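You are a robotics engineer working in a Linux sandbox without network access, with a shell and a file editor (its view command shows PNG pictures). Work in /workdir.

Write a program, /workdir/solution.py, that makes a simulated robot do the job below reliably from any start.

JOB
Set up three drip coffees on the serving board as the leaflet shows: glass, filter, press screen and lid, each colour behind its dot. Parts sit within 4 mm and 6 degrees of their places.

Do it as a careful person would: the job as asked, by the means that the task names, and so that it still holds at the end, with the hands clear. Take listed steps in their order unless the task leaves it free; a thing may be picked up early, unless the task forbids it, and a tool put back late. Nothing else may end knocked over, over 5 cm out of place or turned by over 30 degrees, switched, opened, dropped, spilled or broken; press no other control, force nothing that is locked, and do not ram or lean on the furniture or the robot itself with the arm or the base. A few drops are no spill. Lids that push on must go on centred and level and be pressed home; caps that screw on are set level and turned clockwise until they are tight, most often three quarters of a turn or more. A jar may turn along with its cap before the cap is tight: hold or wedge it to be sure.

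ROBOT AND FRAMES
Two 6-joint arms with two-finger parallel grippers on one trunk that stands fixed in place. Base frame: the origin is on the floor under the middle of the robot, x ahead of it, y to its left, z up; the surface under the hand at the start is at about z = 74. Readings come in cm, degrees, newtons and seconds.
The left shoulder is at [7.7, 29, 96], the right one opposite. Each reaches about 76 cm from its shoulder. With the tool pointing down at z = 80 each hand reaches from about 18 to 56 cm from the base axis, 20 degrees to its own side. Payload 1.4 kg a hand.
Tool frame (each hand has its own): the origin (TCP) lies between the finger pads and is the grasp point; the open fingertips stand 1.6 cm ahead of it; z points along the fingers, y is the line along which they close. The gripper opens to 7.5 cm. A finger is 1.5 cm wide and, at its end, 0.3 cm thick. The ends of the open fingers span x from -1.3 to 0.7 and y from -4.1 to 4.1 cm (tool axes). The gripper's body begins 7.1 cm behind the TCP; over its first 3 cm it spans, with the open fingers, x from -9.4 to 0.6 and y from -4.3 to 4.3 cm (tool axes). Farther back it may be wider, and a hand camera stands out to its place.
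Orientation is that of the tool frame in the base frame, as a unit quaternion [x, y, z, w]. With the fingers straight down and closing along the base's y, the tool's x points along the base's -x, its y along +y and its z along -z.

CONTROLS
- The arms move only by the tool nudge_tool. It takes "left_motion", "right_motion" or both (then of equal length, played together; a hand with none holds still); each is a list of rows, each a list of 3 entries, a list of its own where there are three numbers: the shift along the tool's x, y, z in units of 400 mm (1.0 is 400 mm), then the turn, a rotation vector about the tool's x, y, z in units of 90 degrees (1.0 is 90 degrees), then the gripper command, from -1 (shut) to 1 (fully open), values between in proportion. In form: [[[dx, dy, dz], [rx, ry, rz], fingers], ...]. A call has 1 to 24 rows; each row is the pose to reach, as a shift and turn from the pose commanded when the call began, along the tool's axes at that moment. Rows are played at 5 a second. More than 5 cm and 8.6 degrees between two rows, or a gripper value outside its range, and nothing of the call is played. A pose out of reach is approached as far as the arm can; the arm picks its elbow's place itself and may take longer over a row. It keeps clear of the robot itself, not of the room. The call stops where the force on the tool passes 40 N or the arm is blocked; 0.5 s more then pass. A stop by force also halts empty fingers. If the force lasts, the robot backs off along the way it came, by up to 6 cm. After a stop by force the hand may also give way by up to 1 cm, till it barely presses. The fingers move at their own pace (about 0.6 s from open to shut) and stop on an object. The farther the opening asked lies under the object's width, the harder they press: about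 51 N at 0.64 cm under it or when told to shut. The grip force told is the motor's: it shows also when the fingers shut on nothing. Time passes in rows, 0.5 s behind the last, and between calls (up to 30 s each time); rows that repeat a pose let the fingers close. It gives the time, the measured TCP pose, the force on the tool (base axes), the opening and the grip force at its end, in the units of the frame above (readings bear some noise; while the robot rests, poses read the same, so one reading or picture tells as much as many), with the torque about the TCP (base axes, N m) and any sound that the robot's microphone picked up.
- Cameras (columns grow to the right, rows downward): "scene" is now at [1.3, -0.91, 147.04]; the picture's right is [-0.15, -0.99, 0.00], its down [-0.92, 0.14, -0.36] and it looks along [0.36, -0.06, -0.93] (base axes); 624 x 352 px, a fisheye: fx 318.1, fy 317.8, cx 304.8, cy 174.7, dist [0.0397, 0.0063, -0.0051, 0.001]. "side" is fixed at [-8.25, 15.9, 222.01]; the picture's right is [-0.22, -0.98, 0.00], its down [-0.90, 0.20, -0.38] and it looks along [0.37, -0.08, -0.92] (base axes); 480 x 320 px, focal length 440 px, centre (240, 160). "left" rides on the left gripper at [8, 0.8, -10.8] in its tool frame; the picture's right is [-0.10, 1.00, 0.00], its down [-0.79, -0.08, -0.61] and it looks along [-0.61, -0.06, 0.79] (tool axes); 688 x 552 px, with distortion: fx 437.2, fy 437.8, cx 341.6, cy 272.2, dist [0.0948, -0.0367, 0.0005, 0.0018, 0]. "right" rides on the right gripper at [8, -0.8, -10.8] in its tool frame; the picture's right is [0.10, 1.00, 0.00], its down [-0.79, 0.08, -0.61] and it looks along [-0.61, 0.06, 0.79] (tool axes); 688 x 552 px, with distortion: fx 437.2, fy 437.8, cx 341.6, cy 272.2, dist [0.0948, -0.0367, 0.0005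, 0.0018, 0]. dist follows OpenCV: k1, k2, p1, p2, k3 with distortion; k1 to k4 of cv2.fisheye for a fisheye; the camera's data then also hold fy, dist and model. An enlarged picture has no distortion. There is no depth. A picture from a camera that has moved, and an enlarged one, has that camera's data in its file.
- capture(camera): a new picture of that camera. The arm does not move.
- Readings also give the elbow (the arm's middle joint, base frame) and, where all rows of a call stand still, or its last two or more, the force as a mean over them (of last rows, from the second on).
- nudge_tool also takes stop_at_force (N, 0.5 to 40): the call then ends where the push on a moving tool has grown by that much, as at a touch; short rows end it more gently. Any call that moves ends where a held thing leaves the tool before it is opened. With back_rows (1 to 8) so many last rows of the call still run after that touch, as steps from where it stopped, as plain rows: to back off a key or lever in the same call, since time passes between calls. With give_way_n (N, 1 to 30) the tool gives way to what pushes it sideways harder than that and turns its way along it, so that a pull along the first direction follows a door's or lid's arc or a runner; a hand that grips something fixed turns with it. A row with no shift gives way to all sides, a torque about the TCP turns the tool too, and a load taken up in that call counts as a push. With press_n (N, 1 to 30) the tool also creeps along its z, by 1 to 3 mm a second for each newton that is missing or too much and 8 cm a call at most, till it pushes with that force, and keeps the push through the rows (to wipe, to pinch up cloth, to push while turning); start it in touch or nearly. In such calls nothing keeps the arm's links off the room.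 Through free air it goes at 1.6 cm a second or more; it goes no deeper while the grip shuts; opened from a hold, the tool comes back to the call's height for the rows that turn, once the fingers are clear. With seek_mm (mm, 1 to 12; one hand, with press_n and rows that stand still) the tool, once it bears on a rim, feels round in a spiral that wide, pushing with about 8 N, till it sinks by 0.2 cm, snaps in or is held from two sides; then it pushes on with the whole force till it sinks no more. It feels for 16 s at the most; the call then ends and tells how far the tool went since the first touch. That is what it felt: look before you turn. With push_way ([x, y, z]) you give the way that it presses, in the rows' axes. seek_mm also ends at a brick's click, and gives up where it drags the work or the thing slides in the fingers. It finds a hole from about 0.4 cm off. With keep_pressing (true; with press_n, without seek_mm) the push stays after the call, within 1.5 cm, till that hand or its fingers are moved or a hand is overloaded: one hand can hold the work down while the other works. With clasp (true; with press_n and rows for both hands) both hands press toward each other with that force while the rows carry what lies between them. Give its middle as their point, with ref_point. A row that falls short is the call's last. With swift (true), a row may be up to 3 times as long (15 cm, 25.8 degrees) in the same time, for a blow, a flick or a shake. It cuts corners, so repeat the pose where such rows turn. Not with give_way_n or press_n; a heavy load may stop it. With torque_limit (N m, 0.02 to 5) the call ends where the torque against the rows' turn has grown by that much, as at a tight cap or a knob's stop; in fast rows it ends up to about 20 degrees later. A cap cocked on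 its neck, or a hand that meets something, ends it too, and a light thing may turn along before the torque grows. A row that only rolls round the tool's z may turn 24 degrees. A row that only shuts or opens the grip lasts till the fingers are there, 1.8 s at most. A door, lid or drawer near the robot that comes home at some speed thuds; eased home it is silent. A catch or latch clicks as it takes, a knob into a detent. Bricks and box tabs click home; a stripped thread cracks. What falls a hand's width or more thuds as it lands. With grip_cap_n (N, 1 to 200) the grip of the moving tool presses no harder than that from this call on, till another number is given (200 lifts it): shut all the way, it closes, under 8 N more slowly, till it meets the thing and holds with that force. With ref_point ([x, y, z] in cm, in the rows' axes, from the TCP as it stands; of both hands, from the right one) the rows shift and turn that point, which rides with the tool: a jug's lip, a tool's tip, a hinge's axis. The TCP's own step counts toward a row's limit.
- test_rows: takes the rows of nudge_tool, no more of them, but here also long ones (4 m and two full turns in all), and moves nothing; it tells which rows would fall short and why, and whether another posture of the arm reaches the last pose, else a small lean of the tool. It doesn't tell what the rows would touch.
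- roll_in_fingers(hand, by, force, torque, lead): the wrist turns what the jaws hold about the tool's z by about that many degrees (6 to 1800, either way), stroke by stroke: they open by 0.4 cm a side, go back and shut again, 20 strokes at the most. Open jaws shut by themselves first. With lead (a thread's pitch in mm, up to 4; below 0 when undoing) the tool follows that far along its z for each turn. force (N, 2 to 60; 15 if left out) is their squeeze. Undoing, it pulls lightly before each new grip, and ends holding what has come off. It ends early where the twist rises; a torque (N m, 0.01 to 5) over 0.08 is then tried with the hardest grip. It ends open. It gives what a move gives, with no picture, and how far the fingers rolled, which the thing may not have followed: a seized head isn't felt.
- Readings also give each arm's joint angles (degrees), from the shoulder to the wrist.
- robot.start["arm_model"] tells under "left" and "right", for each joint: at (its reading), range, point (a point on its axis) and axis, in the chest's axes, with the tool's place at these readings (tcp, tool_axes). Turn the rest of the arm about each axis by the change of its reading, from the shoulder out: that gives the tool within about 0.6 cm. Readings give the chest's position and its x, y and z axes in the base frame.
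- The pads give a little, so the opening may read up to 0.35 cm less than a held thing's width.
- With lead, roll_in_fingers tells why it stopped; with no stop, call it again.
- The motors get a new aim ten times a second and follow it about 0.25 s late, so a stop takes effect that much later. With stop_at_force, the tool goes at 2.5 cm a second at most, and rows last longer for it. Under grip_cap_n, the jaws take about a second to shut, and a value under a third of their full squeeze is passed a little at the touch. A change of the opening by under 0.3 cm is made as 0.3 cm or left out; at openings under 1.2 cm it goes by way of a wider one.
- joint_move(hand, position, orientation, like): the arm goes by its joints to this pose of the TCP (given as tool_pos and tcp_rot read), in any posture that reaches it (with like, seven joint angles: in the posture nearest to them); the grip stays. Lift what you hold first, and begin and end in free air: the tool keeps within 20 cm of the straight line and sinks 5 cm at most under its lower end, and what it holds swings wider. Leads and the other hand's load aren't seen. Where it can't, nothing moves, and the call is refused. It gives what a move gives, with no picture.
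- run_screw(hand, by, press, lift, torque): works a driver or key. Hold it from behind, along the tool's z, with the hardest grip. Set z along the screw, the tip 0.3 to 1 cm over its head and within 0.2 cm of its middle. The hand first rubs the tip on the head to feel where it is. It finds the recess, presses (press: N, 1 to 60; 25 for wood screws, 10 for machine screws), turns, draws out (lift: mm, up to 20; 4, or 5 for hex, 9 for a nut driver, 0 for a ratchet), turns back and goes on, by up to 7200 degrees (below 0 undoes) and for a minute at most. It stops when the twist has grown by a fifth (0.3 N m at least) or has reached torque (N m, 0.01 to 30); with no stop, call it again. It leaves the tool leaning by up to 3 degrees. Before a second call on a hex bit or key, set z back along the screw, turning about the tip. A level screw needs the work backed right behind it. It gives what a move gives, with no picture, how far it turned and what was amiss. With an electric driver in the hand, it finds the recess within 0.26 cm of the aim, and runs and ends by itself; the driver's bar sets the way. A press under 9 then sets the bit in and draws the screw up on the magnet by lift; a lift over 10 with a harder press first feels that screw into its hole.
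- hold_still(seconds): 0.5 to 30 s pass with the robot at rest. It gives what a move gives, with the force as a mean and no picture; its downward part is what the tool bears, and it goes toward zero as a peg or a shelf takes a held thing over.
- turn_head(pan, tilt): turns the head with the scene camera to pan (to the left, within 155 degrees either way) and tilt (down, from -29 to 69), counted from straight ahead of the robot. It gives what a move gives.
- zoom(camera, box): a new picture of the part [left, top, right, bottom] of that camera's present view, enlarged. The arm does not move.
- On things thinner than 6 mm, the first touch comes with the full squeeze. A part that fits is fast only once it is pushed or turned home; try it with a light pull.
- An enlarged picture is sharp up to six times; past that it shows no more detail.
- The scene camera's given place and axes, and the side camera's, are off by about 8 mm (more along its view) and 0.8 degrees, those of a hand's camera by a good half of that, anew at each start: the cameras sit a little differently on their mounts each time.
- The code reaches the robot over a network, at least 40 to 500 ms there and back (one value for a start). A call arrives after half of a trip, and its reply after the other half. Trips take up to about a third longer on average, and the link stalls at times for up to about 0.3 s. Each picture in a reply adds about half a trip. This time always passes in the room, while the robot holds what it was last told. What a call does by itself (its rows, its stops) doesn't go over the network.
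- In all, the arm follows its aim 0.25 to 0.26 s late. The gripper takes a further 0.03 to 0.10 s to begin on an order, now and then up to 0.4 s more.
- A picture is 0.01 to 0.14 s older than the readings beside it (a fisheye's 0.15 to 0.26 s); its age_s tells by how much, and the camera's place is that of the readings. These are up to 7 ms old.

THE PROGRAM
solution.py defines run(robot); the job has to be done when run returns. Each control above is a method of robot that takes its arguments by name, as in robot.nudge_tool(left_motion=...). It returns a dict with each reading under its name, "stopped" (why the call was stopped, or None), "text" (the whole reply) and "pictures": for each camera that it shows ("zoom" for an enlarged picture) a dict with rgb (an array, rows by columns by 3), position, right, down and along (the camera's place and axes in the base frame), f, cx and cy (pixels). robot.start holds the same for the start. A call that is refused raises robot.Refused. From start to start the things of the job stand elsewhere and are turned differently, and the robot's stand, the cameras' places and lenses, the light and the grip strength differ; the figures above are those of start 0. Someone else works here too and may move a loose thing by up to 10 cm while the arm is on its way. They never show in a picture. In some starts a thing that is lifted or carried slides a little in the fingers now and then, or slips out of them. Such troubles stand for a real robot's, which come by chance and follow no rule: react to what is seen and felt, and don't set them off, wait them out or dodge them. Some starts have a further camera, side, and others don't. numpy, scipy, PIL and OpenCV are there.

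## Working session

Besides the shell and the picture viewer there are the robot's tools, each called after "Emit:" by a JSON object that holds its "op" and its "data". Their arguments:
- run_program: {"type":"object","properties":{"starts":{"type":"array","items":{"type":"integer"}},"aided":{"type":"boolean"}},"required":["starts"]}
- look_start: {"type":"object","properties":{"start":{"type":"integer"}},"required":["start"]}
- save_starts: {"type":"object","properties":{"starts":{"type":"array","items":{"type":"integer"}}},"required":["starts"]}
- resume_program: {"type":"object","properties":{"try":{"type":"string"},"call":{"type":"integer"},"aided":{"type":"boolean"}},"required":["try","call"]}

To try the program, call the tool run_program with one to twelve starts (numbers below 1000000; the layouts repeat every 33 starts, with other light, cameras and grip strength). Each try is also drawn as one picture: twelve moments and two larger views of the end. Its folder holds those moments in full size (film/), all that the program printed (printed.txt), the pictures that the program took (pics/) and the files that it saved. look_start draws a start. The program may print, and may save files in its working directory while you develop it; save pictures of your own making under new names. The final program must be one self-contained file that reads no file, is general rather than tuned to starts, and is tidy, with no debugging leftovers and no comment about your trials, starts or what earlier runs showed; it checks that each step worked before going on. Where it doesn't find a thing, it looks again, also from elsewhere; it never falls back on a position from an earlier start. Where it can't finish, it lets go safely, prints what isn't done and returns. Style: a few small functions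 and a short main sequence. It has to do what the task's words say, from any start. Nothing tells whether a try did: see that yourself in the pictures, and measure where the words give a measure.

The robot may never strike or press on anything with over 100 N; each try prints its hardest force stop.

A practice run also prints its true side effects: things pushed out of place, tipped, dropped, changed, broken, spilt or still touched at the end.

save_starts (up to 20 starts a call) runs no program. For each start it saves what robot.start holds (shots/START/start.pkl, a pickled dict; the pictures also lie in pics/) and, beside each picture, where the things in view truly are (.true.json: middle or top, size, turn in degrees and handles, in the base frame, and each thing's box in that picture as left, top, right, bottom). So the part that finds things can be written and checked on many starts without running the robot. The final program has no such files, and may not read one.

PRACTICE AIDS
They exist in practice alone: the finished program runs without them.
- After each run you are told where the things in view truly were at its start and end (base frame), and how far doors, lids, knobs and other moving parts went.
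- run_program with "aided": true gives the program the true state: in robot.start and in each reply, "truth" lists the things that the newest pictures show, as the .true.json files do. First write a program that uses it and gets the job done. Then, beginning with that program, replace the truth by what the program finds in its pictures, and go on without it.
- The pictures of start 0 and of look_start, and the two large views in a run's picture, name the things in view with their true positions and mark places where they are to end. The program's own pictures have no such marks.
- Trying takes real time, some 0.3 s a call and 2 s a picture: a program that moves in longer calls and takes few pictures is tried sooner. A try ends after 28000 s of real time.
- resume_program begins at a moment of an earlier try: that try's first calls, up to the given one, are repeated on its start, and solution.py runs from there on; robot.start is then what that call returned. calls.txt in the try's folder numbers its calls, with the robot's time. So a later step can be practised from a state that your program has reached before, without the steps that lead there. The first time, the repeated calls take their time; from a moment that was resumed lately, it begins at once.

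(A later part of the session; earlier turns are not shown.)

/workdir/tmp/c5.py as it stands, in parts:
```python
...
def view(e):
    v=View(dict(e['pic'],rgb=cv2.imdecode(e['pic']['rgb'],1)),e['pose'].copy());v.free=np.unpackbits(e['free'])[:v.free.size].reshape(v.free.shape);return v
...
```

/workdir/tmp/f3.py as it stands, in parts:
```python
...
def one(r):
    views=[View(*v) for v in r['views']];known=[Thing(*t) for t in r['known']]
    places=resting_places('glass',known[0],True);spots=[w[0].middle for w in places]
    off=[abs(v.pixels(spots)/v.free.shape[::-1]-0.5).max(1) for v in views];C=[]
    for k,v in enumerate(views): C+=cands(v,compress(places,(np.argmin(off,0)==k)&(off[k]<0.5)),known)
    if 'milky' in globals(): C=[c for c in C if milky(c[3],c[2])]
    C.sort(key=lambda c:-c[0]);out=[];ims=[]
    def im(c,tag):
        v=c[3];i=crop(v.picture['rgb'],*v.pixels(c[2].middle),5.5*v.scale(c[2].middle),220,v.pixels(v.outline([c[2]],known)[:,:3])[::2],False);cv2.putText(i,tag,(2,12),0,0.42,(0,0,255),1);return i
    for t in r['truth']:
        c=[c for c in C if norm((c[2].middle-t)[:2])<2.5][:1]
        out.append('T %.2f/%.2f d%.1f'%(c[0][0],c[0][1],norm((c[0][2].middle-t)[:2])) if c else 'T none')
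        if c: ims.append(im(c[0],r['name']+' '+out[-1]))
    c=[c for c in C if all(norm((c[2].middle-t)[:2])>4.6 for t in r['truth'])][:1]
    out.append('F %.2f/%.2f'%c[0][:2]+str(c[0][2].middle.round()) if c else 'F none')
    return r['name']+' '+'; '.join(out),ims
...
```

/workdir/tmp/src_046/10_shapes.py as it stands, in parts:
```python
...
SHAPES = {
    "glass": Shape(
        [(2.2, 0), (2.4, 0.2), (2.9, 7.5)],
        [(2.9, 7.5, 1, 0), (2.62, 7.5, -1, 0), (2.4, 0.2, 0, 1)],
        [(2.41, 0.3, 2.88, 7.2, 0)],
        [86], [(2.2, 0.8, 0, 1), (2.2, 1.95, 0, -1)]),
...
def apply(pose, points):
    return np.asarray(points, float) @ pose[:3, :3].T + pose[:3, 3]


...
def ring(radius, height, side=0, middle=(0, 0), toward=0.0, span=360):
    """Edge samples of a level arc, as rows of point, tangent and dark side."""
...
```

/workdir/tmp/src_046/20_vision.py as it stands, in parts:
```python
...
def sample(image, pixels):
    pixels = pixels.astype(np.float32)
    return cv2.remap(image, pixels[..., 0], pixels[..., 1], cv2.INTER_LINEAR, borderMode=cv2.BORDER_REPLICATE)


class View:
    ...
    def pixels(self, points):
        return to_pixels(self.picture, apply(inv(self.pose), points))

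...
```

```bash
cd /workdir; cat src/40_arm.py src/50_plan.py
```

```text
# ---------------------------------------------------------------- an arm with its camera

STRAIGHT, FULL_STRETCH, FULL_BEND, WRIST = 51.6, 51.35, 98, (-4.4, 0, -16.67)


def tool_axes(heading, tilt):
    """Fingers pointing down, then tilted forward along a heading; they close level."""
    return Rotation.from_euler("ZY", [heading, 180 - tilt], degrees=True).as_matrix()


def between(start, goal, share):
    return about(start[:3, 3], turn(share * spin_of(goal @ inv(start))), share * (goal - start)[:3, 3]) @ start


def apart(a, b):
    """Distance and angle between two poses."""
    return norm((a - b)[:3, 3]), norm(spin_of(inv(a) @ b))


def steps_along(corners, pace, swing):
    """Poses on the straight lines through the corners, at most pace cm and swing degrees apart."""
    poses = []
    for start, goal in zip(corners, corners[1:]):
        count = int(max(np.divide(apart(start, goal), (pace, swing))) + 0.99)
        poses += [between(start, goal, (k + 1) / count) for k in range(count)]
    return poses or corners[-1:]


def shifted(pose, shift):
    return pose_of(shift) @ pose


class Arm:
    """Poses are where the tool truly is: the motors' reading plus the error that the camera saw."""

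    def __init__(self, robot, name):
        self.robot, self.name = robot, name
        self.side = 1 if name == "left" else -1
        self.shoulder = np.array([6.0, 30.0 * self.side, 96.0])
        self.rest = pose_of((22, 48 * self.side, 98), tool_axes(40 * self.side, 10))
        self.ready = pose_of((44, 22 * self.side, 94), tool_axes(-12 * self.side, 27))
        self.error = np.eye(4)
        self.opening = 7.5
        self.held = self.source = None
        self.note(robot.start)
        self.mount = self.given_mount = None

    def note(self, reply):
        axes = Rotation.from_quat(reply[self.name + "_tcp_rot"]).as_matrix()
        self.reading = pose_of(reply[self.name + "_tool_pos"], axes)
        self.gap = reply[self.name + "_finger_gap"]

    @property
    def pose(self):
        return about(self.reading[:3, 3], self.error[:3, :3], self.error[:3, 3]) @ self.reading

    def correct(self, motion):
        """Take in that fixed things appeared moved by this motion, if the arm can be that far off."""
        true = inv(motion) @ self.pose
        distance, angle = apart(true, self.reading)
        likely = distance < 4.2 and angle < 14
        if likely:
            self.error = pose_of((true - self.reading)[:3, 3], true[:3, :3] @ self.reading[:3, :3].T)
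        return likely

    def look(self):
        picture = self.robot.capture(camera=self.name)["pictures"][self.name]
        self.reading = camera_pose(picture) @ inv(self.given_mount)
        view = View(picture, self.pose @ self.mount)
        for outline in finger_outlines(self.gap):
            corners = np.vstack([outline, outline[0] - 2 * UP, outline[-1] + (-4, 0, -4)])
            hull = cv2.convexHull(view.pixels(apply(self.pose, corners)).astype(np.int32))
            cv2.fillPoly(view.free, [hull], 0)
            cv2.polylines(view.free, [hull], True, 0, 9)
        view.free[int(view.pixels(apply(self.pose, (0.7, 0, -6.0)))[1]):] = 0
        return view

    def calibrate(self):
        """Find how the camera sits on the gripper from the outline of the open fingers."""
        self.set_fingers(7.5)
        picture = self.robot.capture(camera=self.name)["pictures"][self.name]
        self.mount = self.given_mount = inv(self.reading) @ camera_pose(picture)
        view, fingers = View(picture, self.mount), Thing("fingers", np.eye(4))
        match = locate(view, [fingers], reach=1.6, depth=1.2, lean=0, spread=[0.7] * 6)
        if match.share > 0.35:
            self.mount = inv(match.motion) @ self.mount

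    def as_read(self, pose):
        return pose_of(pose[:3, 3] - self.error[:3, 3], self.error[:3, :3].T @ pose[:3, :3])

    def posture(self, pose):
        """Distance from the shoulder to the wrist's first joint, and how far that joint is bent down."""
        pose = self.as_read(pose)
        wrist = apply(pose, WRIST)
        out = unit((wrist - self.shoulder) * (1, 1, 0))
        along = unit(out * (pose[:3, 2] @ out) + UP * pose[2, 2])
        span = wrist - 7.38 * along - self.shoulder - 2 * out
        forearm = bearing((span @ out, span[2])) - np.degrees(np.arccos(min(norm(span) / STRAIGHT, 1)))
        return norm(span), forearm - bearing((along @ out, along[2]))

    def within_reach(self, pose):
        """The pose, drawn in as far as the arm's length asks and tilted out as far as the wrist's range asks."""
        for _ in range(4):
            too_far, too_bent = np.maximum(np.subtract(self.posture(pose), (FULL_STRETCH, FULL_BEND)), 0)
            inward = unit((self.shoulder - pose[:3, 3]) * (1, 1, 0))
            pose = about(pose[:3, 3], turn(0.3 * too_bent * np.cross(UP, inward)), too_far * inward) @ pose
        return pose

    def rows(self, poses):
        moves = [inv(self.reading) @ self.as_read(self.within_reach(pose)) for pose in poses]
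        return {self.name + "_motion": [[(move[:3, 3] / 40).tolist(), (spin_of(move) / 90).tolist(),
                                         self.opening / 3.75 - 1] for move in moves]}

    def reaches(self, first, second):
        return "fall short" not in self.robot.test_rows(**self.rows([self.ready, first, self.ready, second]))["text"]

    def eased(self, poses):
        """Steps through the poses that grow finer at the end and near full stretch, where the elbow would whip."""
        slack = np.log([STRAIGHT - min(self.posture(pose)[0], FULL_STRETCH) for pose in poses])
        counts = 1 + (abs(np.diff(slack)) / 0.6).astype(int)
        poses = [between(start, goal, k / count) for start, goal, count in zip(poses, poses[1:], counts)
                 for k in range(count)] + poses[-1:]
        return poses[1:-1] + [between(poses[-2], poses[-1], 0.7), poses[-1]]

    def move(self, *goals, pace=4.0):
        """Go along straight lines through the goals, at pace cm a row."""
        poses = self.eased([self.pose] + steps_along([self.pose, *goals], pace, 7))
        for first in range(0, len(poses), 24):
            part = poses[first:first + 24]
            reply = self.robot.nudge_tool(**self.rows(part))
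            self.note(reply)
            short, _ = apart(self.pose, self.within_reach(part[-1]))
            if reply["stopped"] or short > (0.9 if first + 24 < len(poses) else 3.0):
                raise Setback(f"the {self.name} arm did not get there ({reply['stopped'] or 'out of reach'})")

    def settle(self, goal, tolerance):
        """Make up for what the joints' friction leaves undone; the height counts half.

        Where something holds the tool back, the push that has built up is taken off again.
        """
        asked = self.pose
        for _ in range(6):
            if norm((goal - self.pose)[:3, 3] * (1, 1, 0.5)) < tolerance:
                break
            asked = asked @ inv(self.pose) @ self.within_reach(goal)
            self.move(goal, pace=0.6)
            if apart(asked, self.pose)[0] > 1.0:
                self.move(self.pose @ inv(asked) @ self.pose, pace=0.6)
                break

    def set_fingers(self, opening, **options):
        self.opening = opening
        self.note(self.robot.nudge_tool(**self.rows([self.pose] * 5), **options))


# ---------------------------------------------------------------- planning

# Heights of the grasp over the part's foot, the gap read there, the openings with and without room to spare,
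# the foot's height over the foot of what bears the part, and how far the part dips into that.
Grip = namedtuple("Grip", "height highest width wide narrow seat dip")
GRIPS = {"glass": Grip(5.0, 6.5, 5.5, 7.5, 7.5, 1.2, 1.0),
         "filter": Grip(2.9, 5.2, 5.4, 7.5, 7.5, 6.9, 0.6),
         "screen": Grip(2.85, 2.9, 1.3, 4.5, 2.1, COFFEE, 3.4),
         "lid": Grip(2.5, 2.8, 1.4, 4.5, 3.6, 5.2, 0.6)}
# For a fallen part: the height of the grasp, the gap read there, and a lean from which it drops onto its foot.
FALLEN_GRIPS = {"glass": (3.6, 5.25, 20), "filter": (4.2, 5.4, 35), "screen": (0.35, 4.6, 45), "lid": (0.7, 5.8, 60)}
PAD, CAMERA = np.array([-0.15, 0.0, 0.9]), np.array([8.7, 0.0, -11.7])
CAMERA_CLEAR = 2.2
Plan = namedtuple("Plan", "cost arm part grasp goal release")


def grip_of(part):
    grip, (height, width, _) = GRIPS[part.kind], FALLEN_GRIPS[part.kind]
    return grip._replace(height=height, width=width, wide=7.5, narrow=7.5) if part.fallen else grip


def hand_balls(opening):
    """The gripper, its camera and the wrist as rows of centre and radius, in the tool frame."""
    balls = [(*point, 0.2) for outline in finger_outlines(opening) for point in outline]
    balls += [(x, y, z, 1.2) for x in (-8.5, -4.5, -0.4) for y in (-5, -2.5, 0, 2.5, 5) for z in (-8, -11)]
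    return np.array(balls + [(*CAMERA, 2.6), (4.5, 0, -12.0, 2.2), (-4.4, 0, -15, 4.5), (-4.4, 0, -21, 4.5)])


def clearance(balls, pose, obstacles):
    """The least room between the balls, carried to a pose, and the things that stand about."""
    points, room = apply(pose, balls[:, :3]), np.inf
    for thing in obstacles:
        local = apply(inv(thing.pose), points)
        if thing.kind == "board":
            aside, over = (abs(local[:, :2]) - BOARD_HALF).max(1), local[:, 2] - BOARD_TOP
        else:
            radii, heights = np.transpose(SHAPES[thing.kind].hull)
            widest = np.interp(local[:, 2] - balls[:, 3] - 0.5, heights, np.maximum.accumulate(radii[::-1])[::-1])
            aside = np.hypot(*local[:, :2].T) - widest
            over = np.maximum(local[:, 2] - heights[-1], TABLE - thing.place[2] - local[:, 2])
        room = min(room, (np.hypot(np.maximum(aside, 0), np.maximum(over, 0)) - balls[:, 3]).min())
    return room


def strain(arm, pose, lift, balls, obstacles):
    """What speaks against a tool pose: little room, and little reach left to lift."""
    stretch, bend = arm.posture(shifted(pose, lift * UP))
    if stretch > FULL_STRETCH or bend > FULL_BEND or apply(pose, CAMERA)[2] < TABLE + CAMERA_CLEAR - 0.2:
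        return np.inf
    room = clearance(balls, pose, obstacles)
    return 4 * max(2.5 - room, 0) ** 2 + 1.5 * max(stretch - 48.5, 0) ** 2 if room > 0.3 else np.inf


def best_hold(arm, part, height, tilt, lift, obstacles):
    """Cost and tool pose of the best way to have the pads round a standing part."""
    middle, lean = apply(part.pose, height * UP), turn(lean_between(np.eye(4), part.pose))
    radial, balls, best = bearing(middle - arm.shoulder), hand_balls(GRIPS[part.kind].narrow), (np.inf, None)
    for swing in sorted(steps(84, 12), key=abs):
        if abs(swing) / 12 > best[0]:
            break
        axes = lean @ tool_axes(radial + swing, tilt)
        pose = pose_of(middle - axes @ PAD, axes)
        best = min(best, (abs(swing) / 12 + strain(arm, pose, lift, balls, obstacles), pose), key=lambda hold: hold[0])
    return best


def beside(place, things):
    """The things other than the parts stacked at a place."""
    return [thing for thing in things if thing.kind == "board" or norm((thing.place - place)[:2]) > 2]


def plans_for(arm, part, goal, things):
    """The ways in which an arm can bring a part to a goal, holding it at one tilt to its axis.

    Over the board the tilt stays small enough for the hand camera to see the seat.
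    """
    grip, others = GRIPS[part.kind], beside(part.place, things)
    for tilt in range(15, 43 if goal[2, 3] > TABLE + 0.5 else 67, 3):
        camera_drop = (tool_axes(0, tilt) @ (PAD - CAMERA))[2]
        height = max(grip.height, camera_drop + CAMERA_CLEAR)
        if height > grip.highest:
            return
        taking, grasp = best_hold(arm, part, height, tilt, 0.5, others)
        if grasp is not None:
            giving, release = best_hold(arm, replace(part, pose=goal), height, tilt, grip.dip + 1.5,
                                        beside(goal[:3, 3], others))
            if release is not None:
                yield Plan(taking + giving + ((tilt - 27) / 8) ** 2, arm, part, grasp, goal, release)


def holds_at(arm, point, orientations, obstacles):
    """Costs and tool poses with the open pads round a point, for the orientations that the wrist can take."""
    for axes in orientations:
        pose = pose_of(point - axes @ PAD, axes)
        out = unit((apply(pose, WRIST) - arm.shoulder) * (1, 1, 0))
        untwisted = axes[:, 1] @ np.cross(UP, out)
        cost = 3 * (1 - untwisted) + strain(arm, pose, 1.5, hand_balls(7.5), obstacles)
        if untwisted > -0.25 and axes[:, 2] @ out > -0.35 and cost < np.inf:
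            yield cost, pose


def rightings(arm, part, spot, obstacles):
    """The ways to swing a fallen part onto its foot at a spot or, at a cost, to lay it there the better way round."""
    (height, _, safe_lean), top, out = FALLEN_GRIPS[part.kind], part.pose[:3, 2], unit((spot - arm.shoulder)[:2])
    tilts = range(-40, 51, 10)
    across = [turn(roll * top) @ tool_axes(bearing(top) + flip, tilt)
              for roll, flip, tilt in product((0, 15, -15), (0, 180), tilts)]
    level = [tool_axes(bearing(out) + swing, tilt) for swing, tilt in product(steps(90, 30), tilts)]
    for (taking, grasp), (giving, release) in product(holds_at(arm, apply(part.pose, height * UP), across, obstacles),
                                                      holds_at(arm, spot + 3 * UP, level, obstacles)):
        goal = part.moved(release @ inv(grasp))
        drop = (TABLE + 0.1 - goal.span[0]) * UP
        turned = abs(goal.lean - SHAPES[part.kind].leans[0]) < 6 and goal.pose[:2, 2] @ out < 0.15
        if goal.lean < safe_lean or turned:
            slant = 3 * abs(grasp[2, 1]) + 12 * max(-grasp[2, 0] - 0.55, 0)
            cost = taking + giving + slant + (20 if turned else goal.lean / 5)
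            yield Plan(cost, arm, part, grasp, shifted(goal.pose, drop), shifted(release, drop))


def drawn_in(arm, pose):
    """The pose, drawn toward the shoulder till it is well in front of the leaflet."""
    out = (pose[:3, 3] - arm.shoulder) * (1, 1, 0)
    return shifted(pose, -out * max(pose[0, 3] - LEAFLET_CLEAR, 0) / max(out[0], 1))


def route(arm, goal, obstacles, lowest=0.0):
    """Waypoints to a goal, or over it, that keep off the shoulder and the leaflet and clear the obstacles."""
    balls, start = hand_balls(max(arm.gap, arm.opening)), arm.pose
    if arm.held:
        rim = ring(arm.held.size[0] - 0.2, -0.6)[::8, :3]
        balls = np.vstack([balls, np.c_[apply(arm.held.pose, rim), np.full(len(rim), 0.2)]])
    corners = [start, drawn_in(arm, start), drawn_in(arm, goal), goal]
    if apart(start, goal)[1] > 100:
        middle = (corners[1] + corners[2])[:3, 3] / 2
        corners.insert(2, pose_of(middle, tool_axes(bearing(middle - arm.shoulder), 15)))
    nearest = min(33, *(norm((pose[:3, 3] - arm.shoulder)[:2]) for pose in (start, goal)))
    path, heights = [], []
    for pose in [start] + steps_along(corners, 2.5, 6):
        out = (pose[:3, 3] - arm.shoulder) * (1, 1, 0)
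        path.append(shifted(pose, unit(out) * max(nearest - norm(out), 0) - pose[2, 3] * UP))
        height = max(pose[2, 3], lowest)
        while height < 104 and clearance(balls, arm.within_reach(shifted(path[-1], height * UP)), obstacles) < 2.2:
            height += 0.7
        heights.append(height)
    index = np.arange(len(path))
    slopes = 2.0 * np.maximum(abs(index[:, None] - index) - 1, 0)
    return [shifted(pose, height * UP) for pose, height in zip(path, (heights - slopes).max(1))]
```

```bash
cd /workdir; cat src/60_hands.py src/70_job.py; cat build.sh
```

```text
# ---------------------------------------------------------------- taking and placing

SQUEEZE, PLAY = 22, 0.35


def backward(pose):
    return unit(pose[:3, 0] * (1, 1, 0))


def misfit(part, seat):
    """How far a part is beside its seat, how far over it, and by how much it leans."""
    offset = apply(inv(seat), part.place)
    return norm(offset[:2]), offset[2], norm(lean_between(part.pose, seat))


def is_seated(part, seat):
    """Whether a part has sunk into its seat, whose walls then keep it within 0.25 cm of the middle."""
    aside, over, lean = misfit(part, seat)
    return aside < 0.8 and -0.8 < over < min(GRIPS[part.kind].dip - 0.27, 0.7) and lean < 4.5


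def sight(arm, view, things, others, reach):
    """Find things of known place in a view, and correct the arm's pose by them."""
    others = [thing for thing in others if thing not in things] + ([arm.held.moved(arm.pose)] if arm.held else [])
    match = locate(view, things, others, reach, min(reach, 2.0), min(2 * reach, 6.0))
    if match.share < 0.35 or not arm.correct(match.motion):
        raise Setback(f"the {things[0].kind} is not where it was")
    view.pose = inv(match.motion) @ view.pose


def holds(arm):
    return arm.held is not None and abs(arm.gap - grip_of(arm.held).width) < 0.6


def watch_hold(arm, others=(), doubts=(0.1, 1.0, 3.0)):
    """Take a picture and measure in it how the held part lies in the fingers.

    The search widens by the doubts, in cm, and a wider one has to fit clearly better.
    """
    if not holds(arm):
        raise Setback(f"the {arm.held.kind} is not in the fingers")
    view = arm.look()
    pose, view.pose = view.pose, arm.mount
    others, match = [thing.moved(inv(arm.pose)) for thing in others], Match(np.eye(4), 0.0, 0.0)
    for doubt in doubts:
        if match.share < 0.52:
            wider = locate(view, [arm.held], others, doubt, 0.6 * doubt, 6 * doubt,
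                           spread=[doubt / 2, 0.1, doubt / 2, 1.5, 6 * doubt, 1.5])
            match = wider if wider.merit > match.merit + 0.05 else match
    if match.share > 0.33:
        arm.held = arm.held.moved(match.motion)
    elif not others:
        raise Setback(f"the {arm.held.kind} cannot be made out in the fingers")
    view.pose = pose
    return view


def rise(arm, height):
    arm.move(shifted(arm.pose, height * UP), pace=1.5)


def short_of(part, grasp, distance):
    """The grasp, drawn back along the part's axis, or straight up if the part has fallen."""
    return shifted(grasp, distance * (UP if part.fallen else part.pose[:3, 2]))


def look_over(arm, part, grasp, things):
    """Bring the open fingers over a part, on the way to its grasp, and take a picture."""
    grip = grip_of(part)
    room = clearance(hand_balls(grip.wide), grasp, [thing for thing in things if thing is not part])
    arm.opening = grip.wide if room > 1 else grip.narrow
    hover = short_of(part, grasp, part.span[1] + 4.3 - grasp[2, 3])
    arm.move(*route(arm, shifted(hover, 3 * backward(grasp)), things))
    return arm.look()


def examine(arm, part, grasp, things):
    """Measure from close by which way, and how far, a part leans that does not stand upright."""
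    view, others = look_over(arm, part, grasp, things), [thing for thing in things if thing is not part]
    guesses = [part.moved(about(part.middle, turn(swing * UP))) for swing in steps(75 * part.fallen, 15)]
    match, guess = max(((locate(view, [guess], others, 2.5, 1.5, 8.0), guess) for guess in guesses),
                       key=lambda fit: fit[0].merit)
    if match.share > 0.35:
        seen = guess.moved(match.motion)
        lean = part.lean if part.fallen else seen.lean
        part.pose = resting(part.kind, part.middle, part.span[0], lean, bearing(seen.pose[:3, 2])).pose


def take(arm, part, grasp, things):
    """Grasp a part, on the table or on a stack, and lift it."""
    usual_error, view = arm.error, look_over(arm, part, grasp, things)
    column = [thing for thing in things[::-1] if thing not in beside(part.place, things)]
    sight(arm, view, column, things, 3.5)
    if part.colour and shown_colour(view, part) != part.colour:
        raise Setback(f"the {part.kind} has another colour")
    above = max(part.span[1] + 1.8, arm.pose[2, 3] - 1) - grasp[2, 3]
    arm.move(short_of(part, grasp, above), short_of(part, grasp, 1.2), pace=1.5)
    sight(arm, arm.look(), column, things, 0.6)
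    arm.settle(grasp, 0.18)
    if apart(arm.pose, grasp)[0] > 0.6:
        raise Setback(f"the fingers did not get round the {part.kind}")
    arm.set_fingers(0, grip_cap_n=SQUEEZE)
    _, _, axis, foot = (inv(arm.pose) @ part.pose)[:3].T
    arm.held = replace(part, pose=pose_of(foot * (1, 0, 1), turn((0, bearing(axis[[2, 0]]), 0))))
    arm.source = part.pose, grasp, arm.error
    if not holds(arm):
        raise Setback(f"the fingers missed the {part.kind}")
    rise(arm, max(3, GRIPS[part.kind].dip + 1))
    arm.error = usual_error


def carrying_pose(arm, release, seat, height):
    """The tool pose, near the planned one, that has the held part square over its seat."""
    part = arm.held.moved(release)
    return about(part.place, turn(lean_between(part.pose, seat)), seat[:3, 3] + height * UP - part.place) @ release


def lower_into(arm, seat, release, base, things):
    """Line the held part up with its seat by the things of base, lower it, and tell if it got there."""
    dip, reach = GRIPS[arm.held.kind].dip, 3.5
    for _ in range(5):
        sight(arm, watch_hold(arm), base, things, reach)
        goal, reach = carrying_pose(arm, release, seat, dip + 1.0), 0.6
        distance, angle = apart(arm.pose, goal)
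        if distance < 0.4 and angle < 2:
            break
        arm.move(goal, pace=1.5)
    else:
        raise Setback(f"the {arm.held.kind} cannot be lined up")
    arm.settle(carrying_pose(arm, release, seat, dip + 0.3), 0.13)
    arm.move(carrying_pose(arm, release, seat, 0.08), pace=0.6)
    sight(arm, watch_hold(arm, base, (0.1, 1.0)), base, things, 0.3)
    part = arm.held.moved(arm.pose)
    if is_seated(part, shifted(seat, 0.15 * UP)) and misfit(part, seat)[0] < PLAY:
        arm.settle(carrying_pose(arm, release, seat, 0.08), 0.1)
    return is_seated(arm.held.moved(arm.pose), seat)


def let_go(arm):
    """Open the fingers and draw them clear; gives the part as it was left."""
    part, arm.held = arm.held.moved(arm.pose), None
    arm.set_fingers(grip_of(part).narrow)
    rise(arm, 4.5)
    return part


def put(arm, seat, release, base, things):
    """Set the held part into its seat; gives the part as the hand camera then sees it."""
    hover = GRIPS[arm.held.kind].dip + 3.5
    arm.move(*route(arm, shifted(carrying_pose(arm, release, seat, hover), 2 * backward(release)), things))
    for _ in range(3):
        if lower_into(arm, seat, release, base, things):
            break
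        rise(arm, hover - 1)
    else:
        raise Setback(f"the {arm.held.kind} does not go into its place")
    part = let_go(arm)
    arm.move(shifted(arm.pose, 4 * backward(arm.pose)), pace=1.5)
    view = arm.look()
    sight(arm, view, base, things + [part], 1.0)
    return part.moved(locate(view, [part], things, 0.6, 0.5, 3.0).motion)


def set_down(arm, place, release, things):
    """Leave the held part at a place that asks for no lining up."""
    rise(arm, 4)
    arm.move(*route(arm, carrying_pose(arm, release, place, 4), things))
    arm.move(*[carrying_pose(arm, release, place, height) for height in (2, 0.1)], pace=0.8)
    return let_go(arm)


def put_back(arm, things):
    """Return the held part to where it was taken from."""
    with suppress(Setback):
        watch_hold(arm, things)
    usual_error, (place, grasp, arm.error) = arm.error, arm.source
    set_down(arm, place, grasp, things)
    arm.error = usual_error


# ---------------------------------------------------------------- the job

ROUNDS, EASY = 30, 13
OFF_AXIS = {"glass": 0.38, "filter": 0.33, "screen": 0.42, "lid": 0.38}
RELAY_SPOTS = [pose_of((34, y, TABLE)) for y in (0, 7, -7, 14, -14)]


def toward(start, goal, limit):
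    """An upright pose like start, shifted along the table toward the goal by limit cm at most."""
    way = (goal - start)[:3, 3] * (1, 1, 0)
    return shifted(start, unit(way) * min(norm(way), limit))


class Bench:
    """What is known of the table: the board, the stack in each recess, and the loose parts."""

    def __init__(self, robot):
        self.head = Head(robot)
        self.arms = [Arm(robot, "left"), Arm(robot, "right")]
        self.board, self.colours, self.stacks, self.loose = None, [], [[], [], []], []
        self.misses, self.chance = 0, np.random.default_rng(0)

    @property
    def placed(self):
        return [part for stack in self.stacks for part in stack]

    @property
    def things(self):
        return [self.board] + self.placed + self.loose if self.board else []

    def wanted(self):
        return [(kind, colour if kind in COLOURED else "")
                for colour, stack in zip(self.colours, self.stacks) for kind in ORDER[len(stack):]]

    def open_stations(self, kind):
        return [station for station, stack in enumerate(self.stacks) if len(stack) == ORDER.index(kind)]

    def axis(self, station):
        return self.board.pose @ pose_of((*RECESSES[station], 0))

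    def next_part(self, station):
        """The part that goes on a stack, as near the recess's axis as what bears it allows."""
        stack, axis = self.stacks[station], self.axis(station)
        kind = ORDER[len(stack)]
        under = toward(stack[:2][-1].pose, axis, 0.12) if stack else axis
        return Thing(kind, shifted(under, GRIPS[kind].seat * UP), self.colours[station] if kind in COLOURED else "")

    def park(self, arms):
        for arm in arms:
            if apart(arm.pose, arm.rest)[0] > 5:
                arm.move(*route(arm, arm.rest, self.things, lowest=94))

    def make_way(self, worker):
        self.park([arm for arm in self.arms if arm is not worker])

    def clear_hands(self):
        """Put back what is held, and draw both hands off the table."""
        for arm in self.arms:
            if holds(arm):
                put_back(arm, self.things)
            elif arm.opening == 0:
                arm.held = None
                arm.set_fingers(min(arm.gap + 1.0, 7.5))
        self.park(self.arms)
        for arm in self.arms:
            if arm.mount is None:
                arm.calibrate()

    def read_board(self, views):
        guesses = board_guesses(views[0])
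        if self.board is None:
            board = self.head.level(views, find_board(views[0], guesses, [], 1.0))
            self.colours = dot_colours(views[0], board)
        else:
            load = [part.moved(inv(self.board.pose)) for part in self.placed]
            board = find_board(views[0], [self.board, *guesses], load, 0.02)
            self.stacks = [[part.moved(board.pose @ inv(self.board.pose)) for part in stack] for stack in self.stacks]
        self.board = board

    def read_stack(self, view, station):
        """Take a station's stack to be what the head sees; gives its top part if that is out of place."""
        stack = self.stacks[station]
        around = [thing for thing in [self.board] + self.placed if thing not in stack]
        while len(stack) < len(ORDER):
            stack.append(self.next_part(station))
        glass, cup, screen, lid = seen = [seen_at(view, part, around + stack[:k]) for k, part in enumerate(stack)]
        del stack[4 if lid else 3 if cup and screen else 2 if cup else 1 if glass else 0:]
        if not stack:
            return []
        top, seat = seen[len(stack) - 1], stack.pop().pose
        if not is_seated(top, seat) or misfit(top, self.axis(station))[0] > OFF_AXIS[top.kind]:
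            return [top]
        stack.append(replace(top, pose=toward(seat, top.pose, 1.0)))
        return []

    def survey(self):
        views = self.head.views((0, 14, -14)[self.misses // 2 % 3], [(50, y, 76) for y in (0, 38, -38)], 105)
        self.read_board(views)
        self.loose = [part for station in range(3) for part in self.read_stack(views[0], station)]
        self.loose += find_parts(views, self.missing(), self.things)
        if self.misses:
            self.loose += find_parts(views, self.missing(), self.things, fallen=True)

    def missing(self):
        wanted = self.wanted()
        for part in self.loose:
            wanted.remove((part.kind, part.colour))
        return wanted

    def plans(self, part, goal):
        return [plan for arm in self.arms for plan in plans_for(arm, part, goal, self.things)]

    def relays(self, part, goal):
        """Costs and plans that bring a part to a free spot from which it is easy to place, or stand it up there."""
        others = [thing for thing in self.things if thing is not part]
        for spot in RELAY_SPOTS:
            resting = Thing(part.kind, spot)
            if not stands_free(resting, others, 2.0):
                continue
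            onward = min([plan.cost for plan in self.plans(resting, goal)], default=np.inf)
            plans = (self.plans(part, spot) if not part.fallen else
                     [plan for arm in self.arms for plan in rightings(arm, part, resting.place, others)])
            if onward < EASY or part.fallen:
                yield from ((plan.cost + min(onward, EASY) + 3, plan, None) for plan in plans)

    def options(self, kind):
        """Plans with their stations: easy ones first, then hard ones and those by way of a relay spot.

        Far stations come before near ones. After misses chance has a say, so that other plans get a turn.
        """
        def ranked(options):
            return [option[1:] for option in sorted(options, key=lambda option: option[0]
                                                    + self.chance.uniform(0, 2 * max(self.misses - 1, 0)))]

        jobs = [(part, self.next_part(station).pose, station)
                for station in self.open_stations(kind)
                for part in self.loose if part.kind == kind and part.colour in ("", self.colours[station])]
        direct = [(plan.cost - 1.3 * abs(goal[1, 3] - 50 * np.sign(part.place[1] - self.board.place[1])), plan, station)
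                  for part, goal, station in jobs if not part.fallen for plan in self.plans(part, goal)]
        yield from ranked(option for option in direct if option[1].cost < EASY)
        yield from ranked([(plan.cost, plan, station) for _, plan, station in direct if plan.cost >= EASY]
                          + [option for part, goal, _ in jobs for option in self.relays(part, goal)])

    def search(self, arm, kind):
        """Look for parts of a kind anew with a hand camera, from where it sees along the board's far side."""
        self.make_way(arm)
        lookout = pose_of(self.board.place + (4, 19 * arm.side, 22), tool_axes(0, 22) @ turn(75 * arm.side * UP))
        arm.opening = 7.5
        arm.move(*route(arm, arm.within_reach(lookout), self.things))
        view = arm.look()
        sight(arm, view, self.placed + [self.board], self.loose, 3.5)
        doubted = [part for part in self.loose if part.kind == kind]
        self.loose = [part for part in self.loose if part not in doubted]
        self.loose += find_parts([view], [want for want in self.missing() if want[0] == kind], self.things)
        for part in doubted:
            if (kind, part.colour) in self.missing() and stands_free(part, self.loose, -1.2):
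                self.loose.append(part)

    def choose(self, kind):
        """A plan that an arm can play; where there is none, or after misses, the hands look round first."""
        for looker in [self.arms[self.misses % 2] if self.misses > 2 else None] + self.arms[::-1]:
            if looker:
                self.search(looker, kind)
            for plan, station in islice(self.options(kind), 40):
                self.make_way(plan.arm)
                if plan.arm.reaches(plan.grasp, plan.release):
                    return plan, station
        raise Setback(f"no {kind} is found within reach")

    def work(self):
        """Bring the parts of the first kind that is wanted to their places, or one to a relay spot."""
        kind = ORDER[min(len(stack) for stack in self.stacks)]
        while self.open_stations(kind):
            plan, station = self.choose(kind)
            if plan.part.lean > 15:
                examine(plan.arm, plan.part, plan.grasp, self.things)
                plan, station = self.choose(kind)
            take(plan.arm, plan.part, plan.grasp, self.things)
            self.loose.remove(plan.part)
            if station is None:
                self.loose.append(set_down(plan.arm, plan.goal, plan.release, self.things))
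                self.misses += 1
                return
            part = put(plan.arm, plan.goal, plan.release, self.stacks[station][:2][::-1] + [self.board], self.things)
            if not is_seated(part, plan.goal):
                raise Setback(f"the {kind} does not look seated")
            self.stacks[station].append(replace(part, pose=plan.goal))
            self.misses = 0


def run(robot):
    bench = Bench(robot)
    for _ in range(ROUNDS):
        try:
            bench.clear_hands()
            bench.survey()
            if not bench.wanted():
                return
            bench.work()
        except (Setback, robot.Refused) as setback:
            print(f"Looking again: {setback}.")
            bench.misses += 1
            if bench.misses > 6:
                break
    with suppress(Setback, robot.Refused):
        bench.clear_hands()
    print("Not done:", ", ".join(f"{colour} {kind}".strip() for kind, colour in bench.wanted()) or "all of it")
#!/bin/sh
cd /workdir
if [ "$1" = final ]; then cat src/*.py > solution.py; else cat src/*.py dev/debug.py > solution.py; fi
python3 -c "import solution"
```

```bash
cd /workdir; cat tmp/f4.py; time OMP_NUM_THREADS=1 python3 tmp/f3.py
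```

```text
exec(open('/workdir/dev/lib.py').read())
ims=[];H=[]
for d in sorted(glob.glob('runs/03[5-9]_*')+glob.glob('runs/04[0-4]_*'))+['runs/050_start137']:
    if not os.path.exists(d+'/log.pkl'): continue
    D=loadrun(d)
    for i,f in enumerate(D['fits']):
        if f['things'][0][0]=='glass' and len(f['things'][0])>3 and f['things'][0][3] and f['who']=='sight':
            ims.append(showfit(D,i,full=False));H.append((d,i));print(d,i,round(f['match'][1],2),f['a'])
pickle.dump(H,open('tmp/f4.pkl','wb'))
mont([cv2.resize(i,(270,270),interpolation=cv2.INTER_AREA) for i in ims],5,'/workdir/tmp/m.png')
1.0 T 0.40/0.44 d0.2; F 0.32/0.33[46. 45. 77.]
1.1 T 0.40/0.46 d0.2; F 0.33/0.33[51. 13. 79.]
12.0 T 0.50/0.53 d0.1; T 0.37/0.41 d0.1; T 0.54/0.55 d0.1; F 0.33/0.33[63. 21. 77.]
12.1 T 0.51/0.52 d0.1; T 0.32/0.37 d0.1; T 0.55/0.56 d0.1; F 0.31/0.33[51. 13. 79.]
15.0 T 0.45/0.50 d0.2; F 0.31/0.33[51. 24. 79.]
15.1 T 0.44/0.49 d0.2; F 0.35/0.35[47.  1. 79.]
19.0 F 0.34/0.38[52. 44. 77.]
19.1 F 0.31/0.36[52. 44. 77.]
22.0 T 0.54/0.57 d0.2; F 0.31/0.32[50. 13. 79.]
22.1 T 0.54/0.58 d0.2; F 0.32/0.33[50. 13. 79.]
27.0 F 0.29/0.32[56.  8. 79.]
27.1 F 0.29/0.31[ 56. -14.  79.]
3.0 F 0.33/0.37[64. -0. 77.]
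3.1 F 0.32/0.33[50. 12. 79.]
5.0 T none; F 0.35/0.35[62. 41. 77.]
5.1 T none; F 0.32/0.32[62. 41. 77.]
7.0 T 0.27/0.33 d0.3; F 0.33/0.38[65. 23. 77.]
7.1 T 0.29/0.32 d1.6; F 0.33/0.40[64.  2. 77.]
9.0 T 0.31/0.33 d1.7; F 0.34/0.34[ 66. -24.  77.]
9.1 T 0.32/0.35 d1.6; F 0.33/0.34[ 66. -23.  77.]
137.46 T 0.34/0.47 d0.3; F 0.32/0.35[54. 18. 79.]
137.91 T 0.33/0.47 d0.3; F 0.31/0.35[54. 18. 79.]
137.122 T 0.32/0.46 d0.3; F 0.30/0.33[54. 18. 79.]
137.185 T 0.34/0.35 d0.3; F 0.31/0.36[54. 18. 79.]
real	3m50.539s
user	7m36.346s
sys	0m0.467s
```

View /workdir/tmp/m.png

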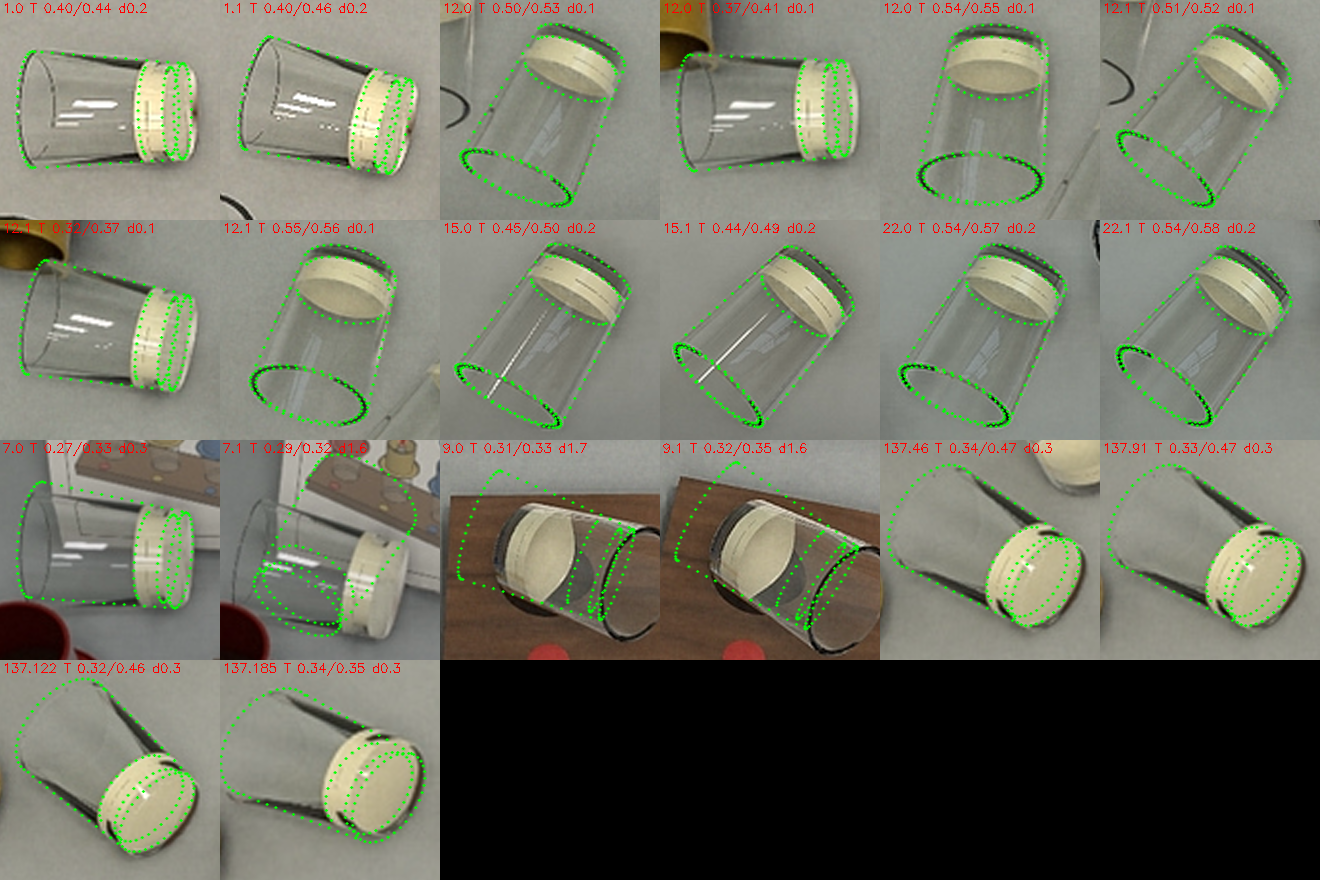

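```bash
cd /workdir; cat > tmp/v1.py <<'E'
def milkv(view,part):
    return [np.median(sample(view.image, view.pixels(apply(part.pose, ring(1.5, z)[:, :3]))[None])[0], axis=0) for z in (1.4,5.0)]
def milky(view,part):
    m,e=milkv(view,part)
    return m[0]>1.12*e[0] and 0.55<m[2]/m[0]<0.93 and m[1]>0.8*m[0]
SHAPES['glass']=SHAPES['glass']._replace(under=[(2.2, 0.8, 0, 1), (2.3, 2.0, -1, -1)])
E
sed -i "s|out.append('T %.2f/%.2f d%.1f'%(c\[0\]\[0\],c\[0\]\[1\],norm((c\[0\]\[2\].middle-t)\[:2\])) if c else 'T none')|out.append('T %.2f/%.2f d%.1f'%(c[0][0],c[0][1],norm((c[0][2].middle-t)[:2]))+str(np.round(milkv(c[0][3],c[0][2])).astype(int).tolist()) if c else 'T none')|" tmp/f3.py
time OMP_NUM_THREADS=1 python3 tmp/f3.py tmp/v1.py
```

```text
1.0 T 0.46/0.50 d0.1[[235, 218, 176], [159, 156, 141]]; F 0.26/0.27[65. 15. 77.]
1.1 T 0.45/0.50 d0.2[[233, 218, 176], [159, 155, 140]]; F 0.26/0.30[64. 15. 77.]
12.0 T 0.47/0.52 d0.1[[187, 181, 147], [133, 134, 124]]; T 0.42/0.46 d0.1[[206, 199, 163], [134, 135, 124]]; T 0.55/0.54 d0.1[[170, 163, 129], [131, 134, 121]]; F 0.29/0.30[63. 21. 77.]
12.1 T 0.51/0.49 d0.1[[184, 179, 146], [133, 136, 125]]; T 0.38/0.43 d0.1[[212, 204, 166], [132, 134, 122]]; T 0.57/0.55 d0.1[[171, 162, 129], [130, 132, 120]]; F 0.27/0.28[63. 21. 77.]
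15.0 T 0.44/0.47 d0.2[[190, 182, 147], [124, 125, 115]]; F 0.24/0.35[34. 19. 77.]
15.1 T 0.44/0.44 d0.2[[190, 182, 147], [125, 124, 114]]; F 0.25/0.36[33. 19. 77.]
19.0 F 0.27/0.28[ 54. -61.  77.]
19.1 F 0.24/0.32[ 52. -59.  77.]
22.0 T 0.52/0.56 d0.2[[164, 163, 136], [124, 129, 119]]; F 0.26/0.35[38. 19. 77.]
22.1 T 0.53/0.56 d0.2[[164, 164, 135], [124, 128, 119]]; F 0.30/0.37[38. 19. 77.]
27.0 F 0.23/0.24[ 55. -64.  77.]
27.1 F 0.27/0.33[ 55. -64.  77.]
3.0 F 0.23/0.23[ 53. -62.  77.]
3.1 F 0.22/0.25[ 53. -61.  77.]
5.0 T none; F 0.24/0.27[ 39. -71.  77.]
5.1 T none; F 0.24/0.29[ 56. -56.  77.]
7.0 T 0.38/0.42 d0.1[[188, 180, 153], [122, 120, 113]]; F 0.25/0.26[65. 20. 77.]
7.1 T 0.34/0.39 d0.1[[187, 181, 152], [118, 116, 112]]; F 0.20/0.21[ 52. -62.  77.]
9.0 T 0.27/0.34 d0.0[[173, 165, 136], [100, 90, 75]]; F 0.27/0.29[64.  2. 77.]
9.1 T 0.27/0.34 d0.1[[177, 171, 140], [103, 93, 77]]; F 0.29/0.32[64.  2. 77.]
137.46 T 0.35/0.46 d0.2[[193, 183, 148], [141, 140, 128]]; F 0.20/0.23[53. 27. 77.]
137.91 T 0.34/0.45 d0.3[[193, 183, 148], [142, 142, 130]]; F 0.19/0.22[53. 27. 77.]
137.122 T 0.34/0.46 d0.2[[195, 184, 148], [142, 142, 130]]; F 0.15/0.20[52. 27. 77.]
137.185 T 0.35/0.36 d0.3[[190, 180, 146], [144, 144, 130]]; F 0.18/0.20[53. 28. 77.]
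real	3m44.425s
user	7m21.860s
sys	0m0.494s
```

```bash
cd /workdir; sed "s/under=.*/under=[(2.2, 0.8, -1, 1), (2.3, 2.0, -1, -1)])/" tmp/v1.py > tmp/v2.py; sed "s/under=.*/under=[(2.3, 2.0, -1, -1)])/" tmp/v1.py > tmp/v3.py; OMP_NUM_THREADS=1 python3 tmp/f3.py tmp/v3.py | sed 's/\[\[[^;]*\]\]//g' > tmp/v3.txt; OMP_NUM_THREADS=1 python3 tmp/f3.py tmp/v2.py | sed 's/\[\[[^;]*\]\]//g' > tmp/v2.txt; paste tmp/v2.txt tmp/v3.txt | column -t -s$'\t'
```

```text
bash: column: command not found
```

```bash
cd /workdir; cat tmp/v2.txt; echo; cat tmp/v3.txt
```

```text
1.0 T 0.41/0.47 d0.2; F 0.24/0.24[65. 15. 77.]
1.1 T 0.42/0.48 d0.2; F 0.26/0.27[63. 14. 77.]
12.0 T 0.47/0.50 d0.1; T 0.38/0.42 d0.1; T 0.56/0.56 d0.1; F 0.24/0.25[66. 22. 77.]
12.1 T 0.52/0.52 d0.1; T 0.34/0.39 d0.1; T 0.57/0.55 d0.1; F 0.25/0.28[63. 21. 77.]
15.0 T 0.45/0.47 d0.2; F 0.20/0.21[67.  3. 77.]
15.1 T 0.43/0.48 d0.2; F 0.21/0.23[ 35. -71.  77.]
19.0 F 0.24/0.26[ 53. -61.  77.]
19.1 F 0.21/0.24[ 40. -69.  77.]
22.0 T 0.54/0.55 d0.2; F 0.23/0.24[65.  6. 77.]
22.1 T 0.53/0.57 d0.2; F 0.23/0.29[39. 18. 77.]
27.0 F 0.16/0.22[ 55. -64.  77.]
27.1 F 0.21/0.22[ 55. -64.  77.]
3.0 F 0.26/0.29[ 38. -67.  77.]
3.1 F 0.21/0.22[ 51. -60.  77.]
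5.0 T none; F 0.20/0.26[ 57. -56.  77.]
5.1 T none; F 0.23/0.28[ 56. -56.  77.]
7.0 T 0.33/0.39 d0.1; F 0.26/0.26[65. 20. 77.]
7.1 T 0.32/0.38 d0.1; F 0.19/0.21[ 50. -61.  77.]
9.0 T 0.27/0.34 d0.0; F 0.25/0.27[64.  2. 77.]
9.1 T 0.26/0.34 d0.1; F 0.27/0.30[64.  2. 77.]
137.46 T 0.34/0.46 d0.3; F 0.21/0.23[53. 27. 77.]
137.91 T 0.32/0.36 d0.3; F 0.20/0.22[53. 28. 77.]
137.122 T 0.33/0.46 d0.2; F 0.21/0.22[53. 27. 77.]
137.185 T 0.34/0.47 d0.3; F 0.21/0.25[53. 27. 77.]

1.0 T 0.53/0.57 d0.2; F 0.23/0.26[65. 11. 77.]
1.1 T 0.55/0.59 d0.2; F 0.29/0.32[ 38. -65.  77.]
12.0 T 0.42/0.47 d0.1; T 0.48/0.50 d0.1; T 0.49/0.51 d0.1; F 0.23/0.27[66. 22. 77.]
12.1 T 0.45/0.45 d0.1; T 0.45/0.48 d0.1; T 0.51/0.54 d0.1; F 0.24/0.27[39. 28. 77.]
15.0 T 0.40/0.43 d0.2; F 0.17/0.31[ 38. -63.  77.]
15.1 T 0.37/0.43 d0.2; F 0.24/0.25[ 35. -71.  77.]
19.0 F 0.28/0.28[ 52. -61.  77.]
19.1 F 0.25/0.34[ 52. -59.  77.]
22.0 T 0.46/0.52 d0.2; F 0.23/0.27[65.  5. 77.]
22.1 T 0.47/0.54 d0.2; F 0.31/0.28[66.  3. 77.]
27.0 F 0.24/0.25[ 55. -64.  77.]
27.1 F 0.30/0.37[ 55. -64.  77.]
3.0 F 0.26/0.26[ 51. -61.  77.]
3.1 F 0.24/0.26[ 51. -60.  77.]
5.0 T none; F 0.24/0.27[ 56. -55.  77.]
5.1 T none; F 0.30/0.33[ 56. -56.  77.]
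7.0 T 0.47/0.50 d0.1; F 0.28/0.30[65. 20. 77.]
7.1 T 0.42/0.49 d0.1; F 0.27/0.29[65. 22. 77.]
9.0 T 0.21/0.30 d0.0; F 0.24/0.35[ 65. -16.  77.]
9.1 T 0.26/0.30 d0.5; F 0.25/0.25[ 67. -25.  77.]
137.46 T 0.46/0.55 d0.2; F 0.23/0.26[ 39. -68.  77.]
137.91 T 0.46/0.55 d0.2; F 0.19/0.25[ 39. -68.  77.]
137.122 T 0.46/0.55 d0.2; F 0.15/0.24[ 38. -67.  77.]
137.185 T 0.45/0.55 d0.3; F 0.10/0.18[ 37. -64.  77.]
```

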